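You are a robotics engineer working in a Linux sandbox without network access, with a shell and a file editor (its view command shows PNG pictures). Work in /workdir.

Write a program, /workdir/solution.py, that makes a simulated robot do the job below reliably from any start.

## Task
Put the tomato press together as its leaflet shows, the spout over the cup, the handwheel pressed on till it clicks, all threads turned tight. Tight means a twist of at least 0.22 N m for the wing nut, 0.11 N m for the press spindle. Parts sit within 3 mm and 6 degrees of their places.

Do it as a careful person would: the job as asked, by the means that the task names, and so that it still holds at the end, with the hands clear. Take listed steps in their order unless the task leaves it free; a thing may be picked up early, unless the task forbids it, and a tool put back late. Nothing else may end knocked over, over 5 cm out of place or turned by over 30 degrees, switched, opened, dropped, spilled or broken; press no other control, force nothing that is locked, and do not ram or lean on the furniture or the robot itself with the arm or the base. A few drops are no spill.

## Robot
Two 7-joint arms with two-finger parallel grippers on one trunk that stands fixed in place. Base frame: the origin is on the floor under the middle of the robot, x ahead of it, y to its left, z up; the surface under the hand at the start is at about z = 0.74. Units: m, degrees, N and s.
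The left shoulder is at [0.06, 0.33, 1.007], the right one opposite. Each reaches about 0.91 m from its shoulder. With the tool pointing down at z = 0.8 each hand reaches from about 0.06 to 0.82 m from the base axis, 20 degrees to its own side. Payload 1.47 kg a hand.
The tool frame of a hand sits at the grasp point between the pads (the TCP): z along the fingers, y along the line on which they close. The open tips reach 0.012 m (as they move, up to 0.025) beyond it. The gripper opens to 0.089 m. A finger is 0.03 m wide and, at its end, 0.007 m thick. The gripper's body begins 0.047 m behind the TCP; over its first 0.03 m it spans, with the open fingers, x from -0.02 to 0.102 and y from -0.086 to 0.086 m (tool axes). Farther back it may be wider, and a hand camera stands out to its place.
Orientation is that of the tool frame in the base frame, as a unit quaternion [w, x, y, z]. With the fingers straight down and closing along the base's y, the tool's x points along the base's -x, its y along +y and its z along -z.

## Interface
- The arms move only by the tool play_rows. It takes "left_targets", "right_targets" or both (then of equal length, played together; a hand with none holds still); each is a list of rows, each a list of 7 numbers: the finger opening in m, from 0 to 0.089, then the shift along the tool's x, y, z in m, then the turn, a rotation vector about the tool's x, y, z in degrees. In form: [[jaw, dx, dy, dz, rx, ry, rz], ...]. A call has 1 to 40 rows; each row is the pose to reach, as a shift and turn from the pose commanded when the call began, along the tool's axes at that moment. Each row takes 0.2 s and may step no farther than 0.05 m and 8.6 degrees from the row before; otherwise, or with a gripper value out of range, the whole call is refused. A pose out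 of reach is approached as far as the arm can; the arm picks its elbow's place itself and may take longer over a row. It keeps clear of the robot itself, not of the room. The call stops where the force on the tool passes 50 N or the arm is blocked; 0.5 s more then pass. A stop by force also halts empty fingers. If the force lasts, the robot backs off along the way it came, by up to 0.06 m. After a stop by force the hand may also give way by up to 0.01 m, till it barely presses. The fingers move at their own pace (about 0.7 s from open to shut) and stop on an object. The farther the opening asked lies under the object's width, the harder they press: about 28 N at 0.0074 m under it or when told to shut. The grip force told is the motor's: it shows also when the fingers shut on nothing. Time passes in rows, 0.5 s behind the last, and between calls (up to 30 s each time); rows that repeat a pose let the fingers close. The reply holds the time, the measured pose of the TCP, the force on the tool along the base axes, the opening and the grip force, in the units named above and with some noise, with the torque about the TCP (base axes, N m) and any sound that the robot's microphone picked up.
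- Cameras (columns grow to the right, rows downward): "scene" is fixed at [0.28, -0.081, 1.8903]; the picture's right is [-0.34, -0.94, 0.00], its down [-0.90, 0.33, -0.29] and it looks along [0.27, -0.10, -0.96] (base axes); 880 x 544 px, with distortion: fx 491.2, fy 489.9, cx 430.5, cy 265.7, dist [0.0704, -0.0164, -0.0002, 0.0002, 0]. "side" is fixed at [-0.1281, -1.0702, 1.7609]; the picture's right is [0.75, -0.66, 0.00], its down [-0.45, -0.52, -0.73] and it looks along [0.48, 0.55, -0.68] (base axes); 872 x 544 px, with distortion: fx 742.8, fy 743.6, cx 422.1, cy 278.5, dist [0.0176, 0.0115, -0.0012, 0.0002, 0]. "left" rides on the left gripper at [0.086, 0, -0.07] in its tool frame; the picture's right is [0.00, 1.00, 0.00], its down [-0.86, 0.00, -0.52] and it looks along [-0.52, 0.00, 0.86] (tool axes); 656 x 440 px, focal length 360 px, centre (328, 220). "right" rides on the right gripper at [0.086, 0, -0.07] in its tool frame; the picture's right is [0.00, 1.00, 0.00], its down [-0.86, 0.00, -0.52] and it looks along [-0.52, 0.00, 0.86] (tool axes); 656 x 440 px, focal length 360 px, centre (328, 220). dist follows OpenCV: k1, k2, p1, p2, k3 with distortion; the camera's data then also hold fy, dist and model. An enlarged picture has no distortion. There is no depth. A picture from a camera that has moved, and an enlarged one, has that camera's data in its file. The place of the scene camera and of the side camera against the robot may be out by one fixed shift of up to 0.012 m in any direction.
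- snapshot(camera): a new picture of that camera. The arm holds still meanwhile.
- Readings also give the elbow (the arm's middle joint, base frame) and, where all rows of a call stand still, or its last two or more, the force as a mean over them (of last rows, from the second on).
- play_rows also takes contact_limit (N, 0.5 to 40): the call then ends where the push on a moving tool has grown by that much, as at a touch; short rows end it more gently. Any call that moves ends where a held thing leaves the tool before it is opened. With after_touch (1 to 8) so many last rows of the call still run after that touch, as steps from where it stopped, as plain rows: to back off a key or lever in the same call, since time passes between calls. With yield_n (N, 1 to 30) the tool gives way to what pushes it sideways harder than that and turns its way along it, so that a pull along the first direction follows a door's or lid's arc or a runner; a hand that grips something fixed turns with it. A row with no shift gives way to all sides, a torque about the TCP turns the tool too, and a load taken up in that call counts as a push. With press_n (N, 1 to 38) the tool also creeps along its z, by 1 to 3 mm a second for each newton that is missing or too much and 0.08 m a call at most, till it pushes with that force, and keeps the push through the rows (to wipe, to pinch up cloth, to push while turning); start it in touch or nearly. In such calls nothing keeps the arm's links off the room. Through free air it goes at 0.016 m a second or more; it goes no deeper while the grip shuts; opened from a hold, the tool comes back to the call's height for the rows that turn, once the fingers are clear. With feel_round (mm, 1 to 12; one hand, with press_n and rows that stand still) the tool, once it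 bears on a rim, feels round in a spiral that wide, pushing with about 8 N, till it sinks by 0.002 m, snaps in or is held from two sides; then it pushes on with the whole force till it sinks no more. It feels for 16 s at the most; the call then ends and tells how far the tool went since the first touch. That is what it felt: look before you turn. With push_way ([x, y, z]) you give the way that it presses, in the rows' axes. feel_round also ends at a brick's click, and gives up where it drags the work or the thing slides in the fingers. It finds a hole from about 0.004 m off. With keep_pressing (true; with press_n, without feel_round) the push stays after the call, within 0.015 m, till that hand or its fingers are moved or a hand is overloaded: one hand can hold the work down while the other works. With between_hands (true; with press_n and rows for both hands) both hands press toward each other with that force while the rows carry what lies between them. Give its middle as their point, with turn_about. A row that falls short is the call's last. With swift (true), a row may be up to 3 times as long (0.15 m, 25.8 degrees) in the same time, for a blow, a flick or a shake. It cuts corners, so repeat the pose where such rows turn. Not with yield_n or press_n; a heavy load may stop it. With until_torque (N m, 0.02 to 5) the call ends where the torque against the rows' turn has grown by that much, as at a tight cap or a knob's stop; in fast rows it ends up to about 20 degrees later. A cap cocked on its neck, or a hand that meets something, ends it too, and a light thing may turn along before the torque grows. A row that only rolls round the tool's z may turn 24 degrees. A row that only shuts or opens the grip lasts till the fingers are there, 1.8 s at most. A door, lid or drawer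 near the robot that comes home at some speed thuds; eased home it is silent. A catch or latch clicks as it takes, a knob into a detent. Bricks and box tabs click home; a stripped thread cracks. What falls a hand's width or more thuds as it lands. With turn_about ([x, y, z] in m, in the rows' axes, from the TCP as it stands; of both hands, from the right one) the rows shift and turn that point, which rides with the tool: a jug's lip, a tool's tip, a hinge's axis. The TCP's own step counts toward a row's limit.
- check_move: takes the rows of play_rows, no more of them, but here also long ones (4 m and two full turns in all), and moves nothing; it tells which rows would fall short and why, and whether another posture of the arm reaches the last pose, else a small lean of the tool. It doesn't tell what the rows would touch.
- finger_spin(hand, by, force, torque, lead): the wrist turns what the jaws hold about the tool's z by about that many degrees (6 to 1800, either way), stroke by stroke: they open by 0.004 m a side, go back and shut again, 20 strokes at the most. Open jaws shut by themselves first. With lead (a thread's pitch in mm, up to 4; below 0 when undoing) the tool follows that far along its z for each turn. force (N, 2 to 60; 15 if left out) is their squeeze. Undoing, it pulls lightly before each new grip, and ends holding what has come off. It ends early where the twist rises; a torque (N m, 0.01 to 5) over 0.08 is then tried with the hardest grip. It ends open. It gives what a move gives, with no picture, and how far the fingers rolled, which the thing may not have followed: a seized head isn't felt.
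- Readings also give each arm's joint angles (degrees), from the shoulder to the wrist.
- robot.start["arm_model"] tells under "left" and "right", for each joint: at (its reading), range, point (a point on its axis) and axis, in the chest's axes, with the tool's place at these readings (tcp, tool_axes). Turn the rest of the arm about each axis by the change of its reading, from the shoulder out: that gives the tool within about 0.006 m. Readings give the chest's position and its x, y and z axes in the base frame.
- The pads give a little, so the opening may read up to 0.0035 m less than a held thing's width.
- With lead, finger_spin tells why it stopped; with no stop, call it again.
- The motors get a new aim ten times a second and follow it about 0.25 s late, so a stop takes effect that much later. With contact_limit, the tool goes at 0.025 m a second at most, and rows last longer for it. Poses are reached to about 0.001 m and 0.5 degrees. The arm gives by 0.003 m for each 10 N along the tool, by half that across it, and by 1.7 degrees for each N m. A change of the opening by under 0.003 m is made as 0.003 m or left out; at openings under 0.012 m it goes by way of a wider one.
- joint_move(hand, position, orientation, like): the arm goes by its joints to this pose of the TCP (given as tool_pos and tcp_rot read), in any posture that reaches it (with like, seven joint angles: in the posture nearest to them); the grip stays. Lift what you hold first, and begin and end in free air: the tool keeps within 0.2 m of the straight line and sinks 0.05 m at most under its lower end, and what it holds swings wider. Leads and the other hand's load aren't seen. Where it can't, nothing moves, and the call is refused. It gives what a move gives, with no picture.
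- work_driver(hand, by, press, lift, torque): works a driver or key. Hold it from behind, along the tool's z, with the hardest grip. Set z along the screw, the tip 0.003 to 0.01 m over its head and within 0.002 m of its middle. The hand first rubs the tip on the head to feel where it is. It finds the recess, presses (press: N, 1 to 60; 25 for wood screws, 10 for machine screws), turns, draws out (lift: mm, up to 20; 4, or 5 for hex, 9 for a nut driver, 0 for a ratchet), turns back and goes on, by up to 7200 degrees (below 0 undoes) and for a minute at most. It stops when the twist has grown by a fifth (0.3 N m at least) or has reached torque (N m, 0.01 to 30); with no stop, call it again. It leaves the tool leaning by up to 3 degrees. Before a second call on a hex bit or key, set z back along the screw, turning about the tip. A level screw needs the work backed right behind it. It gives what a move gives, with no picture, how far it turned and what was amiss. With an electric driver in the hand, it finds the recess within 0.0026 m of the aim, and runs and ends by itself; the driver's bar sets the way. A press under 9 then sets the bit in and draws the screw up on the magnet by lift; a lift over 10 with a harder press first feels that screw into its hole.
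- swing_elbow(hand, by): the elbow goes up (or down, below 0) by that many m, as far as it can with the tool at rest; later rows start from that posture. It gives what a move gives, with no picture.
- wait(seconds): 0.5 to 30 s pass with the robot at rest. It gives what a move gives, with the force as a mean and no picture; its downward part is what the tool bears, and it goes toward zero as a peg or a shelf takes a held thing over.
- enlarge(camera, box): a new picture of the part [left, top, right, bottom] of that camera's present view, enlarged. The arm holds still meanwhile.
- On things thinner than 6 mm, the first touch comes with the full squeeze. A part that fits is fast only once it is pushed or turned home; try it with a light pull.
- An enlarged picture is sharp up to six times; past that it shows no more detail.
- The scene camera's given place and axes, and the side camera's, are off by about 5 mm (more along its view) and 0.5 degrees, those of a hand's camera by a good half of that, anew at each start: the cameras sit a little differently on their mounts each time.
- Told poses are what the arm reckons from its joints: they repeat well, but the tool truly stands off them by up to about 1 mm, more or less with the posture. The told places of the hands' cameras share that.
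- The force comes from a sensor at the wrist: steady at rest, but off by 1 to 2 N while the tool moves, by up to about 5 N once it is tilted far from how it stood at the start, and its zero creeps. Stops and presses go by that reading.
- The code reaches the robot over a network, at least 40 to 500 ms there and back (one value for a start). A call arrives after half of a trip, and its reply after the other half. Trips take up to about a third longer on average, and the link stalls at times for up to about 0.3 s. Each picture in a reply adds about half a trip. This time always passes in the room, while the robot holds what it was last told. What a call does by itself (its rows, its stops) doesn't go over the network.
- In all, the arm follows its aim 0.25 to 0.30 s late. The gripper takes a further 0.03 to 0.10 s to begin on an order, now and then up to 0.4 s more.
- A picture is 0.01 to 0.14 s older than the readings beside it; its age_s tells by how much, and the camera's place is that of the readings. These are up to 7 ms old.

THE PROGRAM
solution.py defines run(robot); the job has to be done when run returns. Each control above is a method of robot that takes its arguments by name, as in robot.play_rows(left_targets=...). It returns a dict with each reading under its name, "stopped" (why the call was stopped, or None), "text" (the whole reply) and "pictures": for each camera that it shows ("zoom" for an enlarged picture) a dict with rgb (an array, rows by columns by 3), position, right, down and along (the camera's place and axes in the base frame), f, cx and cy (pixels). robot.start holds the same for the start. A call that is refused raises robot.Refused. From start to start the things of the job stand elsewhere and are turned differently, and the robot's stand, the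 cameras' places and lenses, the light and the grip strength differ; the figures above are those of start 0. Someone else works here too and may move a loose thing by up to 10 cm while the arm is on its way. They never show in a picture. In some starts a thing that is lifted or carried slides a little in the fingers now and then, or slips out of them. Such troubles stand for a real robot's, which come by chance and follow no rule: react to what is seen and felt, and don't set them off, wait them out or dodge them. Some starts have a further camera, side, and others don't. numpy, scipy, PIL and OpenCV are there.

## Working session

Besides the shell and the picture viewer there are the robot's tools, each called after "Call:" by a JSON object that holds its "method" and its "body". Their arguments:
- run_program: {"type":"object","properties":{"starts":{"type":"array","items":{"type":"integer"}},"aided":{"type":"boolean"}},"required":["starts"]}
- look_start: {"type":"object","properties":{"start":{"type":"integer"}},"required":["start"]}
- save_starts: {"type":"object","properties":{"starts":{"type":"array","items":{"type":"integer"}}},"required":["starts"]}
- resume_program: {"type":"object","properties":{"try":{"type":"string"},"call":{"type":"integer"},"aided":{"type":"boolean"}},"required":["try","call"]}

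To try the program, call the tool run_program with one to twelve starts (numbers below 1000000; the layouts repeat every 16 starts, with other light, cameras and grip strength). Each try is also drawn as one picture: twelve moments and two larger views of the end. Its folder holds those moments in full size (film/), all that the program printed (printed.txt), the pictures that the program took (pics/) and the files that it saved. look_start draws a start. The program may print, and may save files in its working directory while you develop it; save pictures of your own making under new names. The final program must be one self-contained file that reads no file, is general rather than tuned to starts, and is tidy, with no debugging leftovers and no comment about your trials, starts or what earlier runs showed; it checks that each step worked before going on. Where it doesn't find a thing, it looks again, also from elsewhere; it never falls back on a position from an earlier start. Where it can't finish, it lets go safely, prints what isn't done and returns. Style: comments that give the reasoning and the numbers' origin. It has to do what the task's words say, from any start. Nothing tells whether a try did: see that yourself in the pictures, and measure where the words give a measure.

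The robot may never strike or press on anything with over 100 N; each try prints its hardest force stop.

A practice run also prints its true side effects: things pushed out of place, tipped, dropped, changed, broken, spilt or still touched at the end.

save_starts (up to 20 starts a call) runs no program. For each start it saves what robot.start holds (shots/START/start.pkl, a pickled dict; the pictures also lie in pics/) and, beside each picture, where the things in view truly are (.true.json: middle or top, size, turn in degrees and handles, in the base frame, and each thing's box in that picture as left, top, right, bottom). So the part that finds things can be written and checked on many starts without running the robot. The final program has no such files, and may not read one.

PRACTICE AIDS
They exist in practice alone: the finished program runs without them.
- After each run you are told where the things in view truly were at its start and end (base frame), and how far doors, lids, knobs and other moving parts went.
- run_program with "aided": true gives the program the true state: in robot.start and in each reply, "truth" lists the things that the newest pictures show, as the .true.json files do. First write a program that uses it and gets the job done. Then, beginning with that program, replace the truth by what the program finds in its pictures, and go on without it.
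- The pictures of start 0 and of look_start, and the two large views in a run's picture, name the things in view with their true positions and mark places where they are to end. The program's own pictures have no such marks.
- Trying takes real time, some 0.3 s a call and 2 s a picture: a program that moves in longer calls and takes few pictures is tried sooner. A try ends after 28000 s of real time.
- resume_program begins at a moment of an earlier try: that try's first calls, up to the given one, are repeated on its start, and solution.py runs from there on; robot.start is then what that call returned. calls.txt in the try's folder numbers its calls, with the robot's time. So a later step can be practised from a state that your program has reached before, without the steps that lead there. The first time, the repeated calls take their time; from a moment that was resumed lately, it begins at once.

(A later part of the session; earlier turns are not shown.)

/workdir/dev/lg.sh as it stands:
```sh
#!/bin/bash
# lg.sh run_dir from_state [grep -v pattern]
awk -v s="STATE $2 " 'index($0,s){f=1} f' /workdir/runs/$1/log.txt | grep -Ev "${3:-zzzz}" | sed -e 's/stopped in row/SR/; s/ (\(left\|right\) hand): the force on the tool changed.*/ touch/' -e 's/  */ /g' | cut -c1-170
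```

```bash
cd /workdir; dev/lg.sh 035_start116 3 'travel|score|start ' | head -220
```

```text
[241] STATE 3 call 241 t 469/583 cpu 49 real 532 MB 330
[251] unwind [ 55. 29. -68. 73. 27. 94. -16.]
[256] seen tray share 0.77 moved by [0.1 1.2 0. ] lean 0.0 foot [ 2.9 487.6 -0. ]
[256] plan tray right cost 3.2 tilt 20/20 at [ -1. -54. 34.] goal [ 0. 0. 84.] lean 0
[264] low look share 0.84 shift [ 0.3 0.2 -0. ]
[272] gripped 4.8 G 26.0 (want 4.6) miss [ 0.1 -0. 0. ] force [-0.7 0.6 -0.5]
[275] held slide 18.3 width 4.8 F [-0.7 1. -1.1]
[275] TROUBLE the tray has slid too far in the fingers to be carried
[275] STATE t275 call 275 t 630/704 cpu 52 real 598 MB 330
Trouble: the tray has slid too far in the fingers to be carried.
[281] held slide 19.1 width 4.8 F [-0.5 0.5 -0.7]
[283] set down at -4.4
[294] unwind [-20. 33. 54. 58. -27. 100. 13.]
[298] base share 0.49 at [ 0. -0.2 -0. ] yaw -0.04
[308] unwind [ 50. 25. -59. 74. 22. 93. -13.]
[313] seen tray share 0.80 moved by [ 3.6 -2.4 -0. ] lean 0.0 foot [ 6.5 485.3 -0. ]
[313] plan tray right cost 3.2 tilt 20/20 at [ -1. -54. 34.] goal [ 0. 0. 84.] lean 0
[321] low look share 0.84 shift [0.6 0.1 0. ]
[327] gripped 4.0 G 26.0 (want 4.6) miss [ 0.2 0. -0.5] force [-0.8 0.7 -0.4]
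[330] held slide -0.3 width 4.0 F [-0.8 0.9 -0.9]
[334] held slide -0.5 width 4.0 F [-1. 0.8 -0.3]
[338] down -> [0.2 0.2 3.3] entry 4.0 F [ 0.2 -0.1 0.8] SR 7 touch
[340] held slide 0.0 width 4.0 F [-0.9 0.4 0.4]
[341] rub 1.0 -> [-0.4 0.1 2.5] F [0.3 0.2 0. ] aim [0. 0.] None
[342] down -> [ 0.5 -0.5 1.2] entry 4.0 F [ 0.2 -0.1 0.9] SR 5 touch
[352] mounted tray share 0.44 off [0.5 1.6 1.5] yaw 0.0
[352] STATE 4 call 352 t 796/916 cpu 56 real 743 MB 330
[362] seen basket share 0.95 moved by [-0. 0.5 0. ] lean 0.0 foot [-251.5 -19.2 0. ]
[362] plan basket right cost 0.0 tilt 0/0 at [ 0. 49. 68.] goal [ 0. 0. 88.] lean 0
[366] low look share 0.86 shift [-0.2 0.3 -0. ]
[373] gripped 5.3 G 26.7 (want 4.8) miss [ 0.2 0. -0.1] force [-0.8 0.2 0.1]
[376] held slide 0.8 width 5.3 F [-0.5 0.2 -2. ]
[379] held slide 1.0 width 5.3 F [-0.5 0.2 -2. ]
[383] down -> [0.6 0.2 0.4] entry 13.0 F [-0.1 -0.2 0.6] SR 18 touch
[392] mounted basket share 0.79 off [0.7 0.4 0.2] yaw 0.0
[392] STATE 5 call 392 t 796/998 cpu 57 real 800 MB 330
[402] seen plate share 0.88 moved by [-0.2 0.5 -0. ] lean 0.0 foot [ 48.4 -184.6 -0. ]
[402] plan plate right cost 0.0 tilt 0/0 at [ 0. 0. 87.] goal [ 0. 0. 88.] lean 0
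[406] low look share 0.95 shift [ 0.4 0.1 -0. ]
[414] gripped 22.0 G 22.2 (want 22) miss [0.3 0. 0.5] force [ 0. -0.1 -0.1]
[417] held slide -0.1 width 22.0 F [-0.5 0.3 -3.4]
[420] held slide 0.1 width 22.0 F [-0.3 0.2 -3.2]
[425] down -> [-0.2 -0.2 -0.3] entry 71.0 F [-0.1 0. 1.1] SR 18 touch
[434] mounted plate share 0.82 off [-0.1 -0.4 -0. ] yaw 0.0
[434] STATE 6 call 434 t 796/1089 cpu 59 real 867 MB 330
[444] seen pad share 0.96 moved by [ 0.1 1. -0. ] lean 0.0 foot [ -73.2 -212.7 0. ]
[444] plan pad right cost 0.4 tilt 0/0 at [ 0. 0. 30.] goal [ 0. 0. 164.] lean 0
[448] low look share 0.98 shift [-0.2 0. 0. ]
[456] gripped 26.0 G 21.7 (want 26) miss [0. 0. 0.4] force [-0.3 0.3 -0.3]
[459] held slide 0.0 width 26.0 F [-0.5 0.3 -0.8]
[462] held slide 0.3 width 26.0 F [-0.4 0.3 -0.7]
[466] down -> [-0.4 -0.3 0.1] entry 7.0 F [0.1 0.2 0.9] SR 13 touch
[475] mounted pad share 0.95 off [-0.1 -0.3 0.1] yaw 0.0
[475] STATE 7 call 475 t 796/1177 cpu 62 real 929 MB 330
[485] seen tube share 0.84 moved by [-0.1 0.4 0. ] lean 0.0 foot [ -14.5 -295.8 21.5]
[485] plan tube right cost 0.1 tilt 0/0 at [ 0. 0. 105.] goal [ 0. 94. 84.] lean 0
[489] low look share 0.95 shift [-0. -0.1 0. ]
[497] gripped 17.2 G 19.7 (want 18) miss [ 1.2 -0. 0. ] force [-0.5 0.2 -0.1]
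[500] held slide 0.2 width 17.2 F [-0.4 0.3 -1.3]
[504] held slide 0.1 width 17.2 F [-0.5 0.1 -1.2]
[510] down -> [ 0.4 -0.5 -0.3] entry 129.7 F [-0.1 0. 1.3] SR 12 touch
[519] mounted tube share 0.76 off [ 0.3 -0.5 -0.6] yaw 0.0
[519] STATE 8 call 519 t 796/1278 cpu 66 real 1015 MB 330
[529] seen tube share 0.84 moved by [-0.3 0.6 -0. ] lean 0.0 foot [ 42.3 -296.8 21.5]
[529] plan tube right cost 0.1 tilt 0/0 at [ 0. 0. 105.] goal [ 0. -94. 84.] lean 0
[533] low look share 0.95 shift [ 0. -0.1 0. ]
[541] gripped 17.6 G 23.9 (want 18) miss [ 0.7 -0. 0.4] force [-0.3 0.1 0. ]
[544] held slide -0.4 width 17.6 F [-0.3 0. -1. ]
[547] held slide -0.3 width 17.6 F [-0.2 -0.1 -1. ]
[553] down -> [-0.4 0.1 -0.7] entry 129.7 F [-0.7 0.3 3.6] None
[562] mounted tube share 0.77 off [-0.5 -0. -0.1] yaw 0.0
[562] STATE 9 call 562 t 796/1375 cpu 71 real 1094 MB 330
[572] seen crossbeam share 0.92 moved by [0.5 0.5 0. ] lean 0.0 foot [110.8 -5.3 -0. ]
[572] plan crossbeam right cost 3.2 tilt 11/11 at [ 2. -92. 30.] goal [ 93. -123. -0.] lean 0
[576] low look share 0.93 shift [-0.1 0.5 -0. ]
[583] gripped 32.8 G 24.4 (want 32) miss [-0.3 0. 1. ] force [-1. -0.2 0.2]
[596] seen crossbeam share 0.84 moved by [ 0.1 11.1 0. ] lean 0.0 foot [ 92.9 -112.1 -0. ]
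[596] plan crossbeam right cost 1.7 tilt 0/0 at [-0. 0. 27.] goal [ 0. 0. 188.] lean 0
[601] low look share 0.90 shift [-0.2 -0.1 -0. ]
[602] elbow 17 -> 16.56 [-0.6 46.5 -1.3 76.6 1.3 57. 85. ] [-1.93 46.5 0.63 76.62 -0.45 56.97 86. ]
[610] gripped 31.9 G 27.9 (want 32) miss [-0. -0. 0.2] force [ 0.3 -0.4 -0.1]
[613] held slide 0.9 width 31.9 F [-0.2 -0.2 -4.3]
[617] held slide 1.0 width 31.9 F [-0.6 -2.8 -2.2]
[621] down -> [-0.6 0.5 27.1] entry 25.7 F [ 0.3 0.7 -1.1] SR 5 touch
[623] held slide 5.4 width 31.9 F [-0.2 2.3 -4.3]
[624] rub 1.0 -> [ 0.3 0.5 19.8] F [-0.2 2.6 -1.1] aim [0.3 0.9] None
[625] down -> [ 0.5 0.6 17.7] entry 25.7 F [ 0.8 1.2 -1.7] SR 5 touch
[626] rub 1.0 -> [ 0.1 0.6 15.5] F [-1. 2.4 -0.6] aim [0. 0.9] None
[627] down -> [ 0.5 0.3 13.8] entry 25.7 F [ 0.2 0.3 -0.2] SR 6 touch
[628] rub 1.0 -> [ 0.2 0.4 13.6] F [-0.7 -0.9 6.2] aim [-0.1 0.8] None
[629] down -> [-0.1 0.6 13.4] entry 25.7 F [ 0.6 -1.5 2.1] SR 4 touch
[630] rub 1.0 -> [-0. 0.8 10.8] F [-0.9 -0.2 -0.8] aim [-0.2 0.8] None
[631] down -> [-0.3 0.8 -0.7] entry 25.7 F [-0.4 -1.9 0.9] SR 13 touch
[641] mounted crossbeam share 0.80 off [-0.3 -0.9 -1.5] yaw -0.1
[641] STATE 10 call 641 t 796/1572 cpu 77 real 1319 MB 330
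[651] seen washer share 0.97 moved by [-0.2 0.3 0. ] lean 0.0 foot [ -84.6 -294.7 30.8]
[651] plan washer right cost 1.7 tilt 0/0 at [ 0. 0. 22.] goal [ 0. 94. 210.] lean 0
[655] low look share 0.98 shift [-0. 0.1 0. ]
[663] gripped 24.4 G 21.7 (want 25) miss [-0.3 0. -0.2] force [-0.5 -0.2 -0.2]
[666] held slide -0.1 width 24.4 F [-0.6 -0.1 -0.6]
[670] held slide -0.1 width 24.4 F [-0.5 0. -0.2]
[674] down -> [0.3 0.4 5.4] entry 9.7 F [-0.2 -0.1 0.1] None
[683] mounted washer share 0.90 off [ 0.5 -0. 0. ] yaw 0.0
[683] STATE 11 call 683 t 796/1659 cpu 80 real 1381 MB 330
[693] seen washer share 0.94 moved by [-0.7 0.5 0. ] lean 0.0 foot [ -86.1 -348.6 30.8]
[693] plan washer right cost 1.7 tilt 0/0 at [ 0. 0. 22.] goal [ 0. -94. 210.] lean 0
[697] low look share 0.97 shift [0. 0.1 0. ]
[705] gripped 24.4 G 22.0 (want 25) miss [ 0.7 -0. -0.2] force [-0.2 -0.2 0.2]
[708] held slide -0.1 width 24.4 F [-0.3 -0.2 -0.5]
[711] held slide -0.1 width 24.4 F [-0.2 -0.1 -0.4]
[715] down -> [-0.7 -0.4 4.7] entry 9.7 F [-0.1 0.2 -0.1] None
[724] mounted washer share 0.89 off [-0.6 -0.3 -0.6] yaw 0.0
[724] STATE 12 call 724 t 796/1745 cpu 83 real 1437 MB 330
[734] seen wing nut share 0.80 moved by [-0.3 0.6 0. ] lean 0.0 foot [ 134.4 -268.1 0. ]
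[734] plan wing nut right cost 0.5 tilt 0/0 at [ 0. 0. 27.] goal [ 0. 94. 214.] lean 0
[738] low look share 0.93 shift [0. 0.1 0. ]
[744] gripped 18.7 G 21.7 (want 20) miss [ 0.1 -0. -0.1] force [-0.4 -0.1 -0.2]
[747] held slide -0.1 width 18.7 F [-0.4 -0.2 -0.5]
[747] turning range 60 -60
[751] held slide -0.1 width 18.7 F [-0.6 0. -0.7]
[755] down -> [0. 0.4 0.2] entry 1.0 F [0.1 0.1 0.5] SR 6 touch
[757] turned [-0.2 0.4 -0.3] F [0.7 1.5 4.2] T [-0.04 0.09 0.03]
[758] pulled [-0.3 0.4 -0.3] F [ 2.2 1.4 -5.3] T [ 0.04 -0.12 0.03]
[767] mounted wing nut share 0.94 off [0.1 0.2 0.5] yaw -0.1
[775] mounted wing nut share 0.94 off [-0.1 0. 0.2] yaw -0.2
[777] screw right lean 0.0 roll 64
[781] stroke left 1680 z 250.7 -> 250.8 w 4.0 F [-2.3 -1. 3.2] T [0.07 0.01 0.04] None
[788] stroke left 1654 z 250.5 -> 249.9 w 4.0 F [1.4 1.2 2.9] T [ 0.16 -0.01 0.05] None
[795] stroke left 1474 z 249.0 -> 248.3 w 4.0 F [-3.4 -1.2 3.5] T [-0.01 0.05 0.04] None
[802] stroke left 1293 z 249.0 -> 248.2 w 4.0 F [-2. 1.3 2.7] T [-0.02 0.04 0.05] None
[808] stroke left 1114 z 248.0 -> 247.2 w 4.0 F [-2.1 -0.3 2.6] T [-0.01 0.01 0.05] None
[813] stroke left 934 z 247.1 -> 246.5 w 4.0 F [-3. 1.1 4.2] T [-0.06 0.05 0.06] None
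[818] stroke left 754 z 246.8 -> 245.9 w 4.0 F [-4.5 -0.7 3.1] T [-0.03 0.02 0.05] None
[823] stroke left 573 z 246.2 -> 245.4 w 4.0 F [-3.4 -0.2 2.5] T [-0.02 0.03 0.04] None
[828] stroke left 394 z 245.0 -> 243.8 w 4.0 F [-0.9 2.4 2.2] T [-0.02 -0.05 0.06] None
[835] stroke left 214 z 244.4 -> 243.7 w 4.0 F [-6.1 -0.5 2.9] T [-0.04 0. 0.04] None
[840] stroke left 34 z 243.6 -> 243.3 w 4.0 F [-0.3 0.9 -0.4] T [-0.08 -0.05 -0.06] SR 5 (right hand): the torque grew by the amount
[841] tighten [np.float64(0.16)]
[842] tighten [np.float64(0.08)]
[843] tighten [np.float64(0.22)]
[844] tighten [np.float64(0.21)]
[845] tighten [np.float64(0.23)]
[846] tighten [np.float64(0.25)]
[847] tighten [np.float64(0.3)]
[848] tighten [np.float64(0.37)]
[849] tighten [np.float64(0.38)]
[850] tighten [np.float64(0.41)]
[851] tighten [np.float64(0.44)]
[852] tighten [np.float64(0.45)]
[854] tighten [np.float64(0.48), np.float64(0.42)]
[857] tighten [np.float64(0.51), np.float64(0.46), np.float64(0.41)]
[861] tighten [np.float64(0.54), np.float64(0.47), np.float64(0.43), np.float64(0.4)]
[865] tightened [np.float64(0.56), np.float64(0.48), np.float64(0.47), np.float64(0.42)]
[867] tight True left -46
[867] STATE 13 call 867 t 796/2029 cpu 89 real 1811 MB 330
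[877] seen wing nut share 0.83 moved by [-0.2 0.5 0. ] lean 0.0 foot [-309.6 -322.1 0. ]
[877] plan wing nut right cost 0.3 tilt 0/0 at [ 0. 0. 27.] goal [ 0. -94. 214.] lean 0
[879] unwind [ 3. -34. -34. 119. -18. 90. -84.]
[883] low look share 0.94 shift [-0. 0.2 0. ]
[889] gripped 19.1 G 22.3 (want 20) miss [0.2 0. 0.2] force [-0.6 0. 0. ]
[892] held slide 0.2 width 19.1 F [-0.5 -0.2 -0.3]
[892] turning range 60 -60
[896] held slide 0.2 width 19.1 F [-0.6 0. -0.4]
[899] down -> [-0.4 0.1 0.1] entry 1.0 F [-0.6 -0.3 0.3] SR 7 touch
[901] turned [-0.5 0.6 -0.5] F [-4. 1.3 4.5] T [-0.02 0.04 0.05]
[902] pulled [-0.5 0.6 -0.5] F [-0.2 2.5 -6.1] T [ 0.02 -0.1 0.04]
[911] mounted wing nut share 0.94 off [-0.2 0.4 0.2] yaw -0.7
[919] mounted wing nut share 0.92 off [ 0.2 -0.1 0.5] yaw -0.1
[921] screw right lean 0.0 roll 61
[925] stroke left 1680 z 250.9 -> 250.8 w 4.0 F [-2.8 0.5 4.5] T [-0.02 0. 0.07] None
[930] stroke left 1651 z 250.7 -> 249.8 w 4.0 F [-3.3 2.1 3. ] T [-0.03 0.03 0.06] None
[937] stroke left 1471 z 249.6 -> 249.6 w 4.0 F [-2.1 2.7 3.1] T [ 0.01 -0.02 0.04] None
[943] stroke left 1291 z 249.2 -> 248.5 w 4.0 F [-1.5 0.1 3.7] T [-0.02 -0.01 0.05] None
[948] stroke left 1111 z 248.2 -> 247.6 w 4.0 F [-2. -0.3 3. ] T [-0.02 -0.03 0.06] None
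[954] stroke left 931 z 247.8 -> 246.9 w 4.0 F [-2.2 -0.2 2.6] T [-0.06 -0.04 0.06] None
[959] stroke left 750 z 246.8 -> 246.0 w 4.0 F [-4.9 0.5 2.9] T [-0.06 0.02 0.05] None
[966] stroke left 571 z 245.3 -> 244.7 w 4.0 F [-1.8 -0.2 2.9] T [ 0.04 -0.03 0.05] None
[971] stroke left 390 z 244.8 -> 244.6 w 4.0 F [-4.4 2. 4.4] T [0.08 0.07 0.05] None
[978] stroke left 210 z 244.3 -> 243.6 w 4.0 F [-2.2 0.4 3.2] T [-0.02 0. 0.06] None
[983] stroke left 31 z 244.1 -> 243.8 w 4.0 F [-0.9 0.6 0. ] T [ 0.03 -0.07 -0.07] SR 4 (right hand): the torque grew by the amount
[984] tighten [np.float64(0.14)]
[985] tighten [np.float64(0.12)]
[986] tighten [np.float64(0.24)]
[987] tighten [np.float64(0.2)]
[988] tighten [np.float64(0.29)]
[989] tighten [np.float64(0.37)]
[990] tighten [np.float64(0.38)]
[992] tighten [np.float64(0.48), np.float64(0.35)]
[993] tighten [np.float64(0.45)]
[997] tightened [np.float64(0.56), np.float64(0.51), np.float64(0.47), np.float64(0.4)]
[999] tight True left -23
[999] STATE 14 call 999 t 796/2316 cpu 95 real 2190 MB 330
[1009] seen spindle share 0.62 moved by [-0.2 0.1 -0. ] lean 80.0 foot [-270.4 -261. -0. ]
[1009] plan spindle right cost 3.3 tilt 40/40 at [-12. 0. 64.] goal [ 0. 0. 202.] lean 0
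[1013] low look share 0.71 shift [ 0.4 -0.8 -0. ]
[1021] gripped 29.7 G 24.8 (want 30) miss [ 0. 0. -0.2] force [ 0.4 -1.5 -0.9]
[1024] held slide 0.6 width 29.7 F [ 0.3 -1.7 -2.2]
[1024] turning range 60 -60
[1028] held slide 0.9 width 29.7 F [-1.3 1.1 -1.9]
[1032] down -> [-1.1 -0.8 1.3] entry 2.0 F [-4. -1.1 -0.2] SR 6 touch
[1034] turned [-0.2 0.5 -0.1] F [0.4 1.2 2. ] T [-0.11 0.18 0.01]
[1035] pulled [-0.3 0.6 -0.1] F [ 1. 2.2 -6.5] T [-0.07 -0.06 0.02]
[1044] mounted spindle share 0.66 off [-0.1 -0.4 0. ] yaw 0.0
[1052] mounted spindle share 0.66 off [ 0.1 -0.3 -0.2] yaw 0.0
[1053] screw right lean 0.0 roll -90
[1057] stroke left 1680 z 271.3 -> 269.5 w 29.9 F [-3. -2.6 2.3] T [ 0.02 -0.08 0.05] None
[1064] stroke left 1499 z 270.0 -> 268.2 w 29.9 F [-2.8 -1.4 2.6] T [-0.15 0.06 0.04] None
[1069] stroke left 1320 z 267.5 -> 265.5 w 29.9 F [-2.5 -1.2 2.9] T [ 0.01 -0.11 0.05] None
[1074] stroke left 1140 z 265.1 -> 263.1 w 29.9 F [-3.3 -1.3 2.7] T [ 0.11 -0.24 0.04] None
[1079] stroke left 960 z 263.7 -> 261.5 w 29.9 F [-3.4 -1.5 2.5] T [ 0. -0.13 0.03] None
[1084] stroke left 780 z 261.6 -> 259.7 w 29.9 F [ 0.1 -2.7 2.4] T [ 0.02 -0.08 0.04] None
[1089] stroke left 600 z 259.4 -> 257.5 w 29.9 F [-4. -3.8 2.5] T [ 0.03 -0.02 0.05] None
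[1096] stroke left 420 z 256.7 -> 254.9 w 29.9 F [-0.6 -0.1 2.5] T [ 0.03 -0.07 0.04] None
[1103] stroke left 240 z 254.9 -> 253.0 w 29.9 F [-1.3 -3. 2.7] T [ 0.05 -0.06 0.06] None
[1109] stroke left 60 z 253.6 -> 253.3 w 29.9 F [-0.1 0.1 0.9] T [ 0.07 -0.05 -0.1 ] SR 7 (right hand): the torque grew by the amount
[1110] tighten [np.float64(0.16)]
[1111] tighten [np.float64(0.19)]
[1112] tighten [np.float64(0.2)]
[1113] tighten [np.float64(0.22)]
[1114] tighten [np.float64(0.22)]
```

```bash
cd /workdir; dev/lg.sh 035_start116 14 'travel|score|start ' | tail -n +24 | cut -c1-150; ls runs/035_start116 | head -100 | tr '\n' ' '; ls runs/035_start116/film
```

```text
[1109] stroke left 60 z 253.6 -> 253.3 w 29.9 F [-0.1 0.1 0.9] T [ 0.07 -0.05 -0.1 ] SR 7 (right hand): the torque grew by the amount
[1110] tighten [np.float64(0.16)]
[1111] tighten [np.float64(0.19)]
[1112] tighten [np.float64(0.2)]
[1113] tighten [np.float64(0.22)]
[1114] tighten [np.float64(0.22)]
[1118] tightened [np.float64(0.38), np.float64(0.37), np.float64(0.35), np.float64(0.37)]
[1120] tight True left -2
[1120] STATE 15 call 1120 t 796/2564 cpu 100 real 2503 MB 330
[1130] seen handwheel share 0.88 moved by [-1. 0.8 -0. ] lean 0.0 foot [ 278.8 -132.1 -0. ]
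[1130] plan handwheel right cost 4.0 tilt 40/40 at [-7. 0. 37.] goal [ 0. 0. 240.] lean 0
[1134] low look share 0.84 shift [-0.2 -0. 0. ]
[1142] gripped 26.8 G 24.7 (want 27) miss [-0.4 0. -0.1] force [-1.2 1.4 2. ]
[1145] held slide 0.7 width 26.8 F [-0.8 1.3 -0.9]
[1149] held slide 0.9 width 26.4 F [-0.3 0.9 -1.8]
[1153] down -> [-1.1 0.3 13.1] entry 12.0 F [-0.1 -0.6 -1.6] SR 5 touch
[1155] held slide 1.0 width 26.4 F [-2.6 1.3 -0.7]
[1156] rub 1.0 -> [-0.4 -0.2 12.9] F [-2.1 0.3 1.2] aim [-0.6 -0.1] None
[1157] down -> [-0.7 -0.5 11.3] entry 12.0 F [-1.5 0.2 -2.5] SR 5 touch
[1158] rub 1.0 -> [-0.6 0. 10.8] F [-2.6 -0.3 -1. ] aim [-0.9 0. ] None
[1159] down -> [-0.6 -0.3 9. ] entry 12.0 F [ 0.5 -0.7 -2. ] SR 6 touch
[1160] rub 1.0 -> [-0.8 0. 6.6] F [-0.6 -1.9 -1.5] aim [-0.8 -0.2] None
[1161] down -> [-0.6 0. 4. ] entry 12.0 F [ 0.2 -1. -1.3] SR 5 touch
[1162] rub 1.0 -> [-0.6 -0.2 3.8] F [-0.1 -0.4 1.9] aim [-0.8 -0.3] None
[1163] down -> [-0.7 -0.2 3.8] entry 12.0 F [ 0.7 -0.7 0. ] SR 5 touch
[1164] rub 1.0 -> [-0.8 -0.2 3.7] F [ 0.5 -0.5 2.2] aim [-0.8 -0.3] None
[1165] down -> [-1.3 -0.2 3.5] entry 12.0 F [ 0.9 -0.4 -0.2] SR 5 touch
[1166] rub 1.6 -> [-0.7 -0.4 3.6] F [-1.8 -0.6 2.1] aim [-0.9 -0.4] None
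[1167] down -> [-0.9 -0.3 3.6] entry 12.0 F [ 0.8 -0.4 -0.7] SR 4 touch
[1168] rub 1.6 -> [-0.8 -0.4 3.6] F [ 0.1 -0.7 1.7] aim [-0.9 -0.5] None
[1169] down -> [-0.8 -0.4 3.6] entry 12.0 F [ 0.7 -0.5 -0.9] SR 5 touch
[1170] rub 2.4 -> [-0.7 -0.5 3.6] F [ 0.2 -0.4 2. ] aim [-0.8 -0.6] None
[1171] down -> [-1.2 -0.6 3.5] entry 12.0 F [ 0.8 -0.5 -0.7] SR 4 touch
[1172] rub 3.2 -> [-0.8 -0.3 3.5] F [-1.5 0.4 1.9] aim [-1. -0.2] None
[1173] down -> [-0.9 -0.3 3.5] entry 12.0 F [ 0.9 -0.5 -0.7] SR 4 touch
[1174] TROUBLE the handwheel stops 3 mm over its seat
[1174] STATE t1174 call 1174 t 796/2699 cpu 101 real 2752 MB 330
Trouble: the handwheel stops 3 mm over its seat.
[1181] held slide 1.8 width 26.4 F [-0.8 1.3 -0.9]
[1184] set down at 3.8
[1197] base share 0.42 at [-0.3 -0.1 0. ] yaw -0.04
[1207] seen handwheel share 0.87 moved by [1.3 0.2 0. ] lean 0.0 foot [ 280. -131.8 0. ]
[1207] plan handwheel right cost 3.8 tilt 40/40 at [-2. 0. 39.] goal [ 0. 0. 240.] lean 0
[1211] low look share 0.85 shift [-0.1 0.1 0. ]
[1219] gripped 26.8 G 22.1 (want 27) miss [0. 0. 0.3] force [-0.7 0.7 -0.2]
[1222] held slide 0.3 width 26.8 F [-0.9 1. -1.1]
[1225] held slide 0.4 width 26.8 F [-0.8 1.1 -0.8]
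[1229] down -> [-0.2 -0.5 0.3] entry 12.0 F [ 0.3 -0.4 0.9] SR 16 touch
[1232] unwind [-67. -10. 64. 112. 48. 53. -70.]
[1240] mounted handwheel share 0.88 off [ 0. -0.5 0. ] yaw 0.0
[1245] press right lean 0.2 at [ 0.41 0.08 291.74]
[1246] pressed [ 0.31 0.18 291.54] F [-1.8 -0.9 14.6] 
[1247] HEARD snap
[1247] pressed [ 0.31 -0.12 290.74] F [-7.6 -1.4 25.3] snap
The press is put together.
[1251] END real 2904.08 cpu 105.02
calls.txt film film.png log.txt notes.pkl pics printed.txt s0111_cup_look.jpg s0115_cup_low.jpg s0126_cup_held.jpg s0129_cup_held.jpg s0142_cup_done.jpg s0154_sieve_look.jpg s0161_sieve_low.jpg s0172_sieve_held.jpg s0175_sieve_held.jpg s0188_sieve_done.jpg s0203_pan_look.jpg s0210_pan_low.jpg s0221_pan_held.jpg s0224_pan_held.jpg s0228_pan_held.jpg s0241_pan_done.jpg s0256_tray_look.jpg s0264_tray_low.jpg s0275_tray_held.jpg s0281_tray_held.jpg s0298_base_look.jpg s0313_tray_look.jpg s0321_tray_low.jpg s0330_tray_held.jpg s0334_tray_held.jpg s0340_tray_held.jpg s0352_tray_done.jpg s0362_basket_look.jpg s0366_basket_low.jpg s0376_basket_held.jpg s0379_basket_held.jpg s0392_basket_done.jpg s0402_plate_look.jpg s0406_plate_low.jpg s0417_plate_held.jpg s0420_plate_held.jpg s0434_plate_done.jpg s0444_pad_look.jpg s0448_pad_low.jpg s0459_pad_held.jpg s0462_pad_held.jpg s0475_pad_done.jpg s0485_tube_look.jpg s0489_tube_low.jpg s0500_tube_held.jpg s0504_tube_held.jpg s0519_tube_done.jpg s0529_tube_look.jpg s0533_tube_low.jpg s0544_tube_held.jpg s0547_tube_held.jpg s0562_tube_done.jpg s0572_crossbeam_look.jpg s0576_crossbeam_low.jpg s0596_crossbeam_look.jpg s0601_crossbeam_low.jpg s0613_crossbeam_held.jpg s0617_crossbeam_held.jpg s0623_crossbeam_held.jpg s0641_crossbeam_done.jpg s0651_washer_look.jpg s0655_washer_low.jpg s0666_washer_held.jpg s0670_washer_held.jpg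 s0683_washer_done.jpg s0693_washer_look.jpg s0697_washer_low.jpg s0708_washer_held.jpg s0711_washer_held.jpg s0724_washer_done.jpg s0734_wingnut_look.jpg s0738_wingnut_low.jpg s0747_wingnut_held.jpg s0751_wingnut_held.jpg s0767_wingnut_done.jpg s0775_wingnut_done.jpg s0877_wingnut_look.jpg s0883_wingnut_low.jpg s0892_wingnut_held.jpg s0896_wingnut_held.jpg s0911_wingnut_done.jpg s0919_wingnut_done.jpg s1009_spindle_look.jpg s1013_spindle_low.jpg s1024_spindle_held.jpg s1028_spindle_held.jpg s1044_spindle_done.jpg s1052_spindle_done.jpg s1130_handwheel_look.jpg s1134_handwheel_low.jpg s1145_handwheel_held.jpg s1149_handwheel_held.jpg s1155_handwheel_held.jpg 00_0s.png
01_52s.png
02_102s.png
03_251s.png
04_414s.png
05_654s.png
06_913s.png
07_1130s.png
08_1396s.png
09_1908s.png
10_2350s.png
11_2873s.png
```

```bash
cd /workdir; cat src/g_find.py
```

```text
# ---------------------------------------------------------------------------------------------
# What is where on the bench.
# ---------------------------------------------------------------------------------------------
TOPS = (0.0, 11.0, 21.5, BEAM_TOP)   # what a part may come to lie on: the table, the base plate, the rack, the beam
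SURE_SHARE = 0.85                    # no wrong lie of a part has this share of its edges in the right places


def paint_of(views, kind, frame):
    """'red', 'yellow', 'grey' or 'wood', from the hue of the part's faces against that of the table.

    Measured so, red paint lies over 0.8 in the red channel, the yellow pad under -1.2 in the blue
    one, and steel, white and black have about 0.85 more blue than red; the limits lie halfway."""
    inward = 0.3 * (lean_of(frame) > 45)   # seen from the side, a rim is the part's very outline
    points = apply(frame, kind.face[:, :3] * (1 - inward) + kind.middle * inward)
    hues = np.vstack([sample(view.colour, view.project(points[shown])) - view.hand.table_colour
                      for view in views if (shown := view.shows(points)).any()] or [np.zeros(3)])
    _, red, blue = np.median(hues, 0)
    return 'red' if red > 0.55 and blue > -0.8 else 'yellow' if blue < -0.7 else 'grey' if blue - red > 0.3 else 'wood'


def fit_resting(views, kind, frame, reaches, rise=0.01):
    """Measure a part that keeps its lean, and its height to about `rise`: (pose, share)."""
    middle = apply(frame, kind.middle)
    about_middle = shifted(frame, -middle)
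    turns = kind.repeat or lean_of(frame) > 0
    return fit(views, kind.edges_at(frame), lambda x: upright(*(middle + x[:3]), x[3] if turns else 0) @ about_middle,
               (5, 5, rise, 8), reaches)


def best_fit(fits):
    return max(fits, key=lambda found: found[1])


def fit_freely(views, kind, frame):
    """Measure a part that may lie any way, in pictures from several sides: (pose, share).
    It is tried both with the lean left free from the first, and with the lean kept till the end."""
    def freely(start, reaches):
        middle = apply(start, kind.middle)
        about_middle = shifted(start, -middle)
        return fit(views, kind.all_edges, lambda x: pose(middle + x[:3], x[3:]) @ about_middle, (5, 5, 5, 10, 10, 10), reaches)

    frame, share = best_fit([freely(frame, (4, 3, 2, 1.2, 0.7, 0.5, 0.4)),
                             freely(fit_resting(views, kind, frame, (2, 1.2, 0.7))[0], (0.7, 0.5, 0.4))])
    middle, lean = apply(frame, kind.middle), lean_of(frame)
    if not kind.repeat:   # a round part's y is made level, so that grips can close along it
        frame = upright(*middle, heading(frame[:3, 2])) @ pose(turn=(0, lean, 0)) @ pose(-kind.middle)
    # Within the pictures' error of 2.5 mm it is taken to rest flat, which is known more exactly.
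    for rest in (kind.lying(each, top) for each in (kind.rests[0], 180) for top in (kind.shelf, 0)):
        if abs(apply(frame - rest, kind.outline[:, :3])[:, 2]).max() < 2.5:
            yaw = heading(frame[:3, 1]) - 90
            return fit_resting(views, kind, upright(*middle[:2], 0, yaw) @ rest, (1, 0.6, 0.4))[0], share
    return frame, share


def pad_edges(opening):
    """The end and the far side of both pads, in the tool frame. No error of the arm bears on them, so they
    are sampled densely enough to count for more than the base."""
    y, z = opening / 2, tip_length(opening) - 1.25
    return both_sides(line((11, y, z), (-11, y, z), step=0.1), line((-14.45, y, z - 4), (-14.45, y, z - 26), step=0.1))


def fit_camera(hand, views, of_pads):
    """Work out how the camera really sits on the gripper, and return the base's pose in this arm's readings.

    From afar a shift of the camera looks much like a turn, which leaves it up to 1 mm off. The pads
    are near and tell the two apart, so they join in once the base has given a first answer."""
    pivot = pose(apply(inv(CAMERA_MOUNT), (0, 0, 0)))
    pads = moved(pad_edges(of_pads.opening), hand.to_world @ of_pads.told @ inv(CAMERA_MOUNT))

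    def base_for(x):
        hand.mount_error = mount @ pivot @ pose(x[4:7], x[7:]) @ inv(pivot)
        return upright(*x[:4]) @ base

    base, mount = np.eye(4), hand.mount_error
    base, share = fit(views, BASE.edges, base_for, (5, 5, 2, 1, 4, 4, 4, 0.3, 0.3, 0.3), (9, 7, 7, 5, 4, 3, 2, 1.2, 0.7, 0.5))
    log('calibrated', hand.side, share, base[:3, 3], yaw_of(base), hand.mount_error[:3, 3], turn_vector(hand.mount_error))  #DBG
    mount = hand.mount_error
    base, joint_share = fit(views, BASE.edges, base_for, (2, 2, 2, 1, 2, 2, 2, 0.3, 0.3, 0.3), (3, 2, 1.2, 0.7, 0.5, 0.4),
                            known=[(of_pads, pads)])
    log('   with pads', joint_share, base[:3, 3], yaw_of(base), hand.mount_error[:3, 3], turn_vector(hand.mount_error))  #DBG
    if share < 0.3 or joint_share < 0.45:
        hand.mount_error = np.eye(4)
        raise Trouble(f'the {hand.side} camera does not make out the base and the fingers')
    return base


class Bench:
    """The things seen so far, and the ways to find them with the hands' cameras."""

    def __init__(self, robot):
        self.hands = [Hand(robot, side) for side in ('left', 'right')]
        self.parts = []

    def others(self, part):
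        return [other for other in self.parts if other is not part]

    def obstacles(self, but=None):
        return Obstacles(self.others(but), ROOM)

    def park(self, hand):
        if norm((hand.pose - hand.home)[:3, 3]) > 20:
            hand.travel(hand.home, self.obstacles())

    def make_room_for(self, hand):
        for other in self.hands:
            if other is not hand:
                self.park(other)

    def nearer_hand(self, part):
        hand = min(self.hands, key=lambda each: norm(part.middle - each.shoulder))
        self.make_room_for(hand)
        return hand

    def find_base(self):
        """Find the base in a wide picture; its frame becomes the world frame."""
        for hand in self.hands:   # the wrists may start at the end of their range, and have to unwind
            hand.go(raised(hand.pose, max(0, SWING_HEIGHT - hand.pose[2, 3])))
        for hand in self.hands:
            hand.swing_to(hand.home)
        unknown = Obstacles([], [block((280, 2000), (-2000, 2000), (0, 290))])
        for (x, y), hand in itertools.product(((600, 100), (480, 250)), self.hands):
            hand.travel(hand.within_reach(aimed_at((x, y * hand.sign, 500), 0, tool_turn(0, 35))), unknown)
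            view = hand.picture()
            hand.table_colour = np.median(view.colour[::4, ::4], (0, 1))
            sweep = Sweep([view], (x, 0), np.array([350, 500]), 3)
            for score, frame in sweep.peaks(BASE.edges[::2], turned_rests(BASE, np.eye(4))[::2], 3, 60):
                frame, share = fit_resting([view], BASE, frame, (6, 4, 3, 2))
                log('base?', score, share, frame[:3, 3], yaw_of(frame), paint_of([view], BASE, frame))  #DBG
                if score > BASE.score and paint_of([view], BASE, frame) == BASE.paint:
                    for each in self.hands:
                        each.to_world = inv(frame)
                    self.parts = [Part(BASE, np.eye(4), mounted=True)]
                    return
            hand.travel(hand.home, unknown)
        raise Trouble('the base of the press is nowhere to be seen')

    def calibrate(self, hand):
        """Measure the base from six sides; the fits of rod and hole leave about 1 mm for all errors."""
        self.make_room_for(hand)
        target, views = np.array([-20, 0, 100.0]), []
        bearing = hand.bearing(target)
        for yaw, tilt, side in ((0, 0, 0), (-80, 25, 0), (-40, 40, 30), (0, 50, 0), (40, 40, -30), (80, 25, 0)):
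            turn = upright(yaw=side) @ pose(turn=(0, -tilt, 0)) @ tool_turn(yaw - side)
            for more_tilt in range(0, 61, 5):
                tool = aimed_at(target, 340, upright(yaw=bearing) @ pose(turn=(0, -more_tilt, 0)) @ turn)
                if hand.reach_left(tool) > 10:
                    break
            hand.travel(hand.within_reach(raised(tool, max(0, 260 - tool[2, 3]))), self.obstacles())
            hand.set_jaws(OPEN)
            views.append(hand.close_up(BASE.edges[:, :3], 12))
            if not yaw and tilt:   # here the black pads stand out against the table
                of_pads = hand.close_up(apply(hand.pose, pad_edges(hand.opening)[:, :3]), 12)
        hand.to_world = inv(fit_camera(hand, views, of_pads)) @ hand.to_world

    def overview(self, hand, shift):
        """Pictures straight down from 450 mm over this hand's half of the work area."""
        self.make_room_for(hand)
        views = []
        for x, y in ((-190, 120), (110, 120), (110, 380), (-190, 380)):
            tool = aimed_at((x + shift[0], y * hand.sign + shift[1], 450), 0, tool_turn(0, 31))
            hand.travel(hand.within_reach(tool), self.obstacles())
            hand.set_jaws(OPEN)
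            views += hand.quarters()
        hand.table_colour = np.median([view.colour[::8, ::8].copy() for view in views], (0, 1, 2))
        return views

    def sightings(self, sweep, views, part, lies, least_score):
        """Poses that a sweep suggests for a part lying in one of these ways, the likeliest first.
        It must have its own colour, and stand on something that is not taken up by another thing."""
        kind, found = part.kind, []
        taken = self.obstacles(part)
        for lie in lies:
            # Lying on its side it looks much the same from either end, so both halves of the turn get their say.
            for rests in np.array_split(turned_rests(kind, lie), 1 + (len(lies) > 1 and 45 < lean_of(lie) < 135)):
                found += sweep.peaks(kind.edges_at(lie)[::2], rests, 6, max(12, kind.radius / 3))
        for score, frame in sorted(found, key=lambda entry: -entry[0]):
            if score > least_score and taken.clearance(np.append(kind.foot(frame) + 2 * UP, 0)[None]) > 0 \
                    and (len(lies) == 1 or taken.clearance(placed_balls(frame, kind.outline)) < 4) \
                    and paint_of(views, kind, frame) == kind.paint:
                log(f'    {kind.name} score {score:.2f} at {apply(frame, kind.middle).round()} lean {lean_of(frame):.0f}')  #DBG
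                yield frame

    def survey(self, views, doubted):
        """Find what is not known yet and lies the way it is laid out."""
        fine, coarse = (Sweep(views, *WORK_AREA, cell) for cell in (1.25, 2.5))
        for kind in (LEAFLET, RACK, *LOOSE_KINDS):
            while self.lacks(kind) and kind is not doubted:
                part = Part(kind, kind.usual, mounted=kind in (LEAFLET, RACK))
                frame = next(self.sightings(coarse if kind.radius > 80 else fine, views, part, [kind.usual], kind.score), None)
                if frame is None:
                    break
                part.pose = fit_resting(views, kind, frame, (2.5, 1.5, 1))[0]
                self.parts.append(part)
        log('survey', [(p.kind.name, p.middle[:2].round().tolist(), round(yaw_of(p.pose))) for p in self.parts])  #DBG

    def lacks(self, kind):
        return sum(part.kind is kind for part in self.parts) < kind.count

    def take_stock(self, views=None, doubted=None):
        """Find all loose things afresh. If some are not seen, look again from other places.
        Those of the doubted kind may have fallen, and count as found only after a close look."""
        for shift in ((0, 0), (-70, -60), (70, 60)):
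            views = views or [view for hand in self.hands for view in self.overview(hand, shift)]
            if shift == (0, 0):
                self.parts = [part for part in self.parts if part.mounted]
            self.survey(views, doubted)
            for kind in LOOSE_KINDS:
                while self.lacks(kind) and self.search(part := Part(kind, kind.usual), views, *WORK_AREA):
                    self.parts.append(part)
            if not any(self.lacks(kind) for kind in (LEAFLET, RACK, *LOOSE_KINDS)):
                return
            views = None

    def get_bearings(self):
        if not self.parts:
            self.find_base()
        views = []
        for hand in self.hands:
            self.calibrate(hand)
            views += self.overview(hand, (0, 0))
        self.take_stock(views)

    def view_from(self, hand, point, distance, side):
        """Bring the camera about `distance` from a point, `side` degrees round from the far side of it.

        The point then lies in the part of the picture that the fingers leave free, and is seen 23 degrees
        off the vertical. The fingers lean outward only as far as the reach needs."""
        obstacles, balls = self.obstacles(), gripper_balls(OPEN, tip_length(OPEN))
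        for farther in range(0, 300, 15):
            for lean in range(0, 36, 5):
                goal = aimed_at(point, distance + farther, tool_turn(hand.bearing(point), lean) @ upright(yaw=-side), 8)
                if hand.reach_left(goal) > 10:
                    break
            goal = hand.within_reach(goal)
            joints = hand.posture(goal)
            if joints is not None and obstacles.clearance(np.vstack([placed_balls(goal, balls), hand.arm_balls(joints)])) > 25:
                break
        hand.travel(goal, obstacles)
        hand.set_jaws(OPEN)   # not sooner: beside the press, opening knuckles would push it

    def close_ups(self, hand, points, margin, distance, sides):
        views = []
        for side in sides:
            self.view_from(hand, (points.min(0) + points.max(0)) / 2, distance, side)
            views.append(hand.close_up(points, margin))
        return views

    def follow_base(self):
        """The base is not fastened, and a push slides it. Measure it again and move the world frame with it."""
        views = self.close_ups(self.nearer_hand(self.parts[0]), FOOT.edges[:, :3], 40, 360, (-100, 0, 100))
        peaks = Sweep(views, (0, 0), 130, 2).peaks(FOOT.edges, [upright(yaw=yaw) for yaw in range(-30, 31, 2)], 3, 10)
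        frame, share = best_fit(fit_resting(views, FOOT, start, (4, 3, 2, 1.2, 0.7, 0.5))
                                for start in (np.eye(4), *(frame for _, frame in peaks)))
        log(f'  base share {share:.2f} at {frame[:3, 3].round(1)} yaw {yaw_of(frame):.2f}')  #DBG
        shot(views[1], FOOT, frame, 'look')  #DBG
        if share < 0.18:   # the finished press hides over half of the outline
            raise Trouble('the base of the press is not seen where it was')
        if norm(apply(frame - np.eye(4), [(0, ROD_Y, 0), (0, -ROD_Y, 0)])).max() > 1:   # more than the pictures' error
            for hand in self.hands:
                hand.to_world = inv(frame) @ hand.to_world
            for part in self.parts:
                if not part.mounted or part.kind in (LEAFLET, RACK):
                    part.pose = inv(frame) @ part.pose

    def make_out(self, views, part):
        """The pose that fits these close pictures best, however the part lies: (pose, share)."""
        kind = part.kind
        fits = [fit_freely(views, kind, part.pose)]
        if fits[0][1] < SURE_SHARE:
            sweep = Sweep(views, part.middle, kind.radius + 25, 2.0 if kind.radius > 50 else 1.0)
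            height = kind.foot(part.pose)[2]
            tops = {top for top in (*TOPS, kind.shelf, round(height)) if abs(top - height) < 60}
            starts = self.sightings(sweep, views, part, kind.lies(tops), 0.15)
            fits += [fit_freely(views, kind, start) for start in itertools.islice(starts, 10)]
            # With a thin wall, its outer rim may have been laid on the inner one: 2.3 mm off.
            fits += [fit_freely(views, kind, shifted(start, 2.3 * direction(angle)))
                     for start in (part.pose, best_fit(fits)[0]) for angle in (0, 120, 240)]
        return best_fit(fits)

    def inspect(self, part, again=True):
        """Measure a loose part from three sides. Tells whether it is about where it was."""
        kind, hand, aim = part.kind, self.nearer_hand(part), part.middle
        views = self.close_ups(hand, aim[None], kind.radius + 20, max(175, 2.2 * (kind.radius + 20)), (-100, 0, 100))
        note('inspect', kind=kind.name, pose=part.pose, others=[(p.kind.name, p.pose) for p in self.others(part)])  #DBG
        frame, share = self.make_out(views, part)
        log(f'  seen {kind.name} share {share:.2f} moved by {(apply(frame, kind.middle) - aim).round(1)} lean {lean_of(frame):.1f} foot {kind.foot(frame).round(1)}')  #DBG
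        shot(views[1], kind, frame, 'look')  #DBG
        if share < kind.share:
            return False
        part.pose = frame
        # Far from where it was expected, the pictures may have cut it off.
        return self.inspect(part, False) if again and norm(part.middle - aim) > 20 else True

    def search(self, part, views, middle, half):
        """Look closely at the likeliest places for a part that these wide pictures show in this area."""
        kind, last, tried = part.kind, part.pose, []
        sweep = Sweep(views, middle, half, 2.5 if kind.radius > 50 else 1.25)
        for part.pose in self.sightings(sweep, views, part, kind.lies({*TOPS, kind.shelf}), 0.2):
            if len(tried) < 4 and all(norm((part.middle - place)[:2]) > 20 for place in tried):
                tried.append(part.middle)
                if self.inspect(part):
                    return True
        part.pose = last
        return False

    def locate(self, part):
        """Measure a part where it was, or else search as far round as someone may have moved it, 100 mm."""
        if self.inspect(part):
            return True
        hand, half = self.nearer_hand(part), part.kind.radius + 135
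        views = []
        for side in (-70, 70):
            self.view_from(hand, part.middle, 2.2 * half, side)
            views += hand.quarters()
        return self.search(part, views, part.middle, half)

    def sits(self, hand, part, goal, least_share=0.3):
        """See from two sides, or else from four, whether the part sits within 3 mm of `goal`, and note it if so."""
        kind, views = part.kind, []
        shifts = (0 * UP, 4 * UP, 8 * UP, *(1.5 * direction(angle) for angle in (0, 120, 240)))
        starts = [goal @ upright(*shift, yaw) for shift in shifts for yaw in (range(0, 180, 15) if kind is NUT else (0,))]
        for sides in ((-70, 70), (120, 0)):
            views += self.close_ups(hand, apply(goal, kind.edges[:, :3]), 10, max(175, 2.5 * kind.radius), sides)
            frame, share = best_fit(fit_resting(views, kind, start, (2, 1.5, 1, 0.7, 0.4), 3) for start in starts)
            miss = (frame - goal)[:3, 3]
            log(f' mounted {kind.name} share {share:.2f} off {miss.round(1)} yaw {wrap(yaw_of(frame) - yaw_of(goal)):.1f}')  #DBG
            shot(views[-1], kind, frame, 'done')  #DBG
            if share > least_share and norm(miss) < 3:
                part.pose, part.mounted = raised(frame, -miss[2]), True   # the seat's height is known more exactly
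                return True
        return False
```

```bash
cd /workdir; cat dev/mont.py; cd runs/035_start116; python3 ../../dev/mont.py s0475_pad_done.jpg s0617_crossbeam_held.jpg s0623_crossbeam_held.jpg s0641_crossbeam_done.jpg s1052_spindle_done.jpg s1197_base_look.jpg; ls pics | wc -l; ls pics | tail -5; tail -5 printed.txt
```

```text
import sys
from PIL import Image, ImageDraw
import numpy as np
def mont(files,out,cols=2,gain=None,w=None):
    ims=[Image.open(f).convert('RGB') if isinstance(f,str) else Image.fromarray(f) for f in files]
    if w: ims=[i.resize((w,int(i.height*w/i.width)),Image.LANCZOS) for i in ims]
    W=max(i.width for i in ims);H=max(i.height for i in ims)
    M=Image.new('RGB',(W*cols,H*((len(ims)+cols-1)//cols)))
    for k,i in enumerate(ims):
        if gain: i=Image.fromarray((255*(np.array(i)/255.)**gain).astype('uint8'))
        if isinstance(files[k],str): ImageDraw.Draw(i).text((2,2),files[k].split('/')[-1],fill=(0,255,255))
        M.paste(i,((k%cols)*W,(k//cols)*H))
    M.save(out)
if __name__=='__main__':
    a=sys.argv[1:]; cols=2; gain=None; w=None
    while a[0].startswith('-'):
        if a[0]=='-c': cols=int(a[1])
        if a[0]=='-g': gain=float(a[1])
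        if a[0]=='-w': w=int(a[1])
        a=a[2:]
    mont(a,'/workdir/pics/m.png',cols,gain,w)
424
977_zoom.png
981_zoom.json
981_zoom.png
985_zoom.json
985_zoom.png
```

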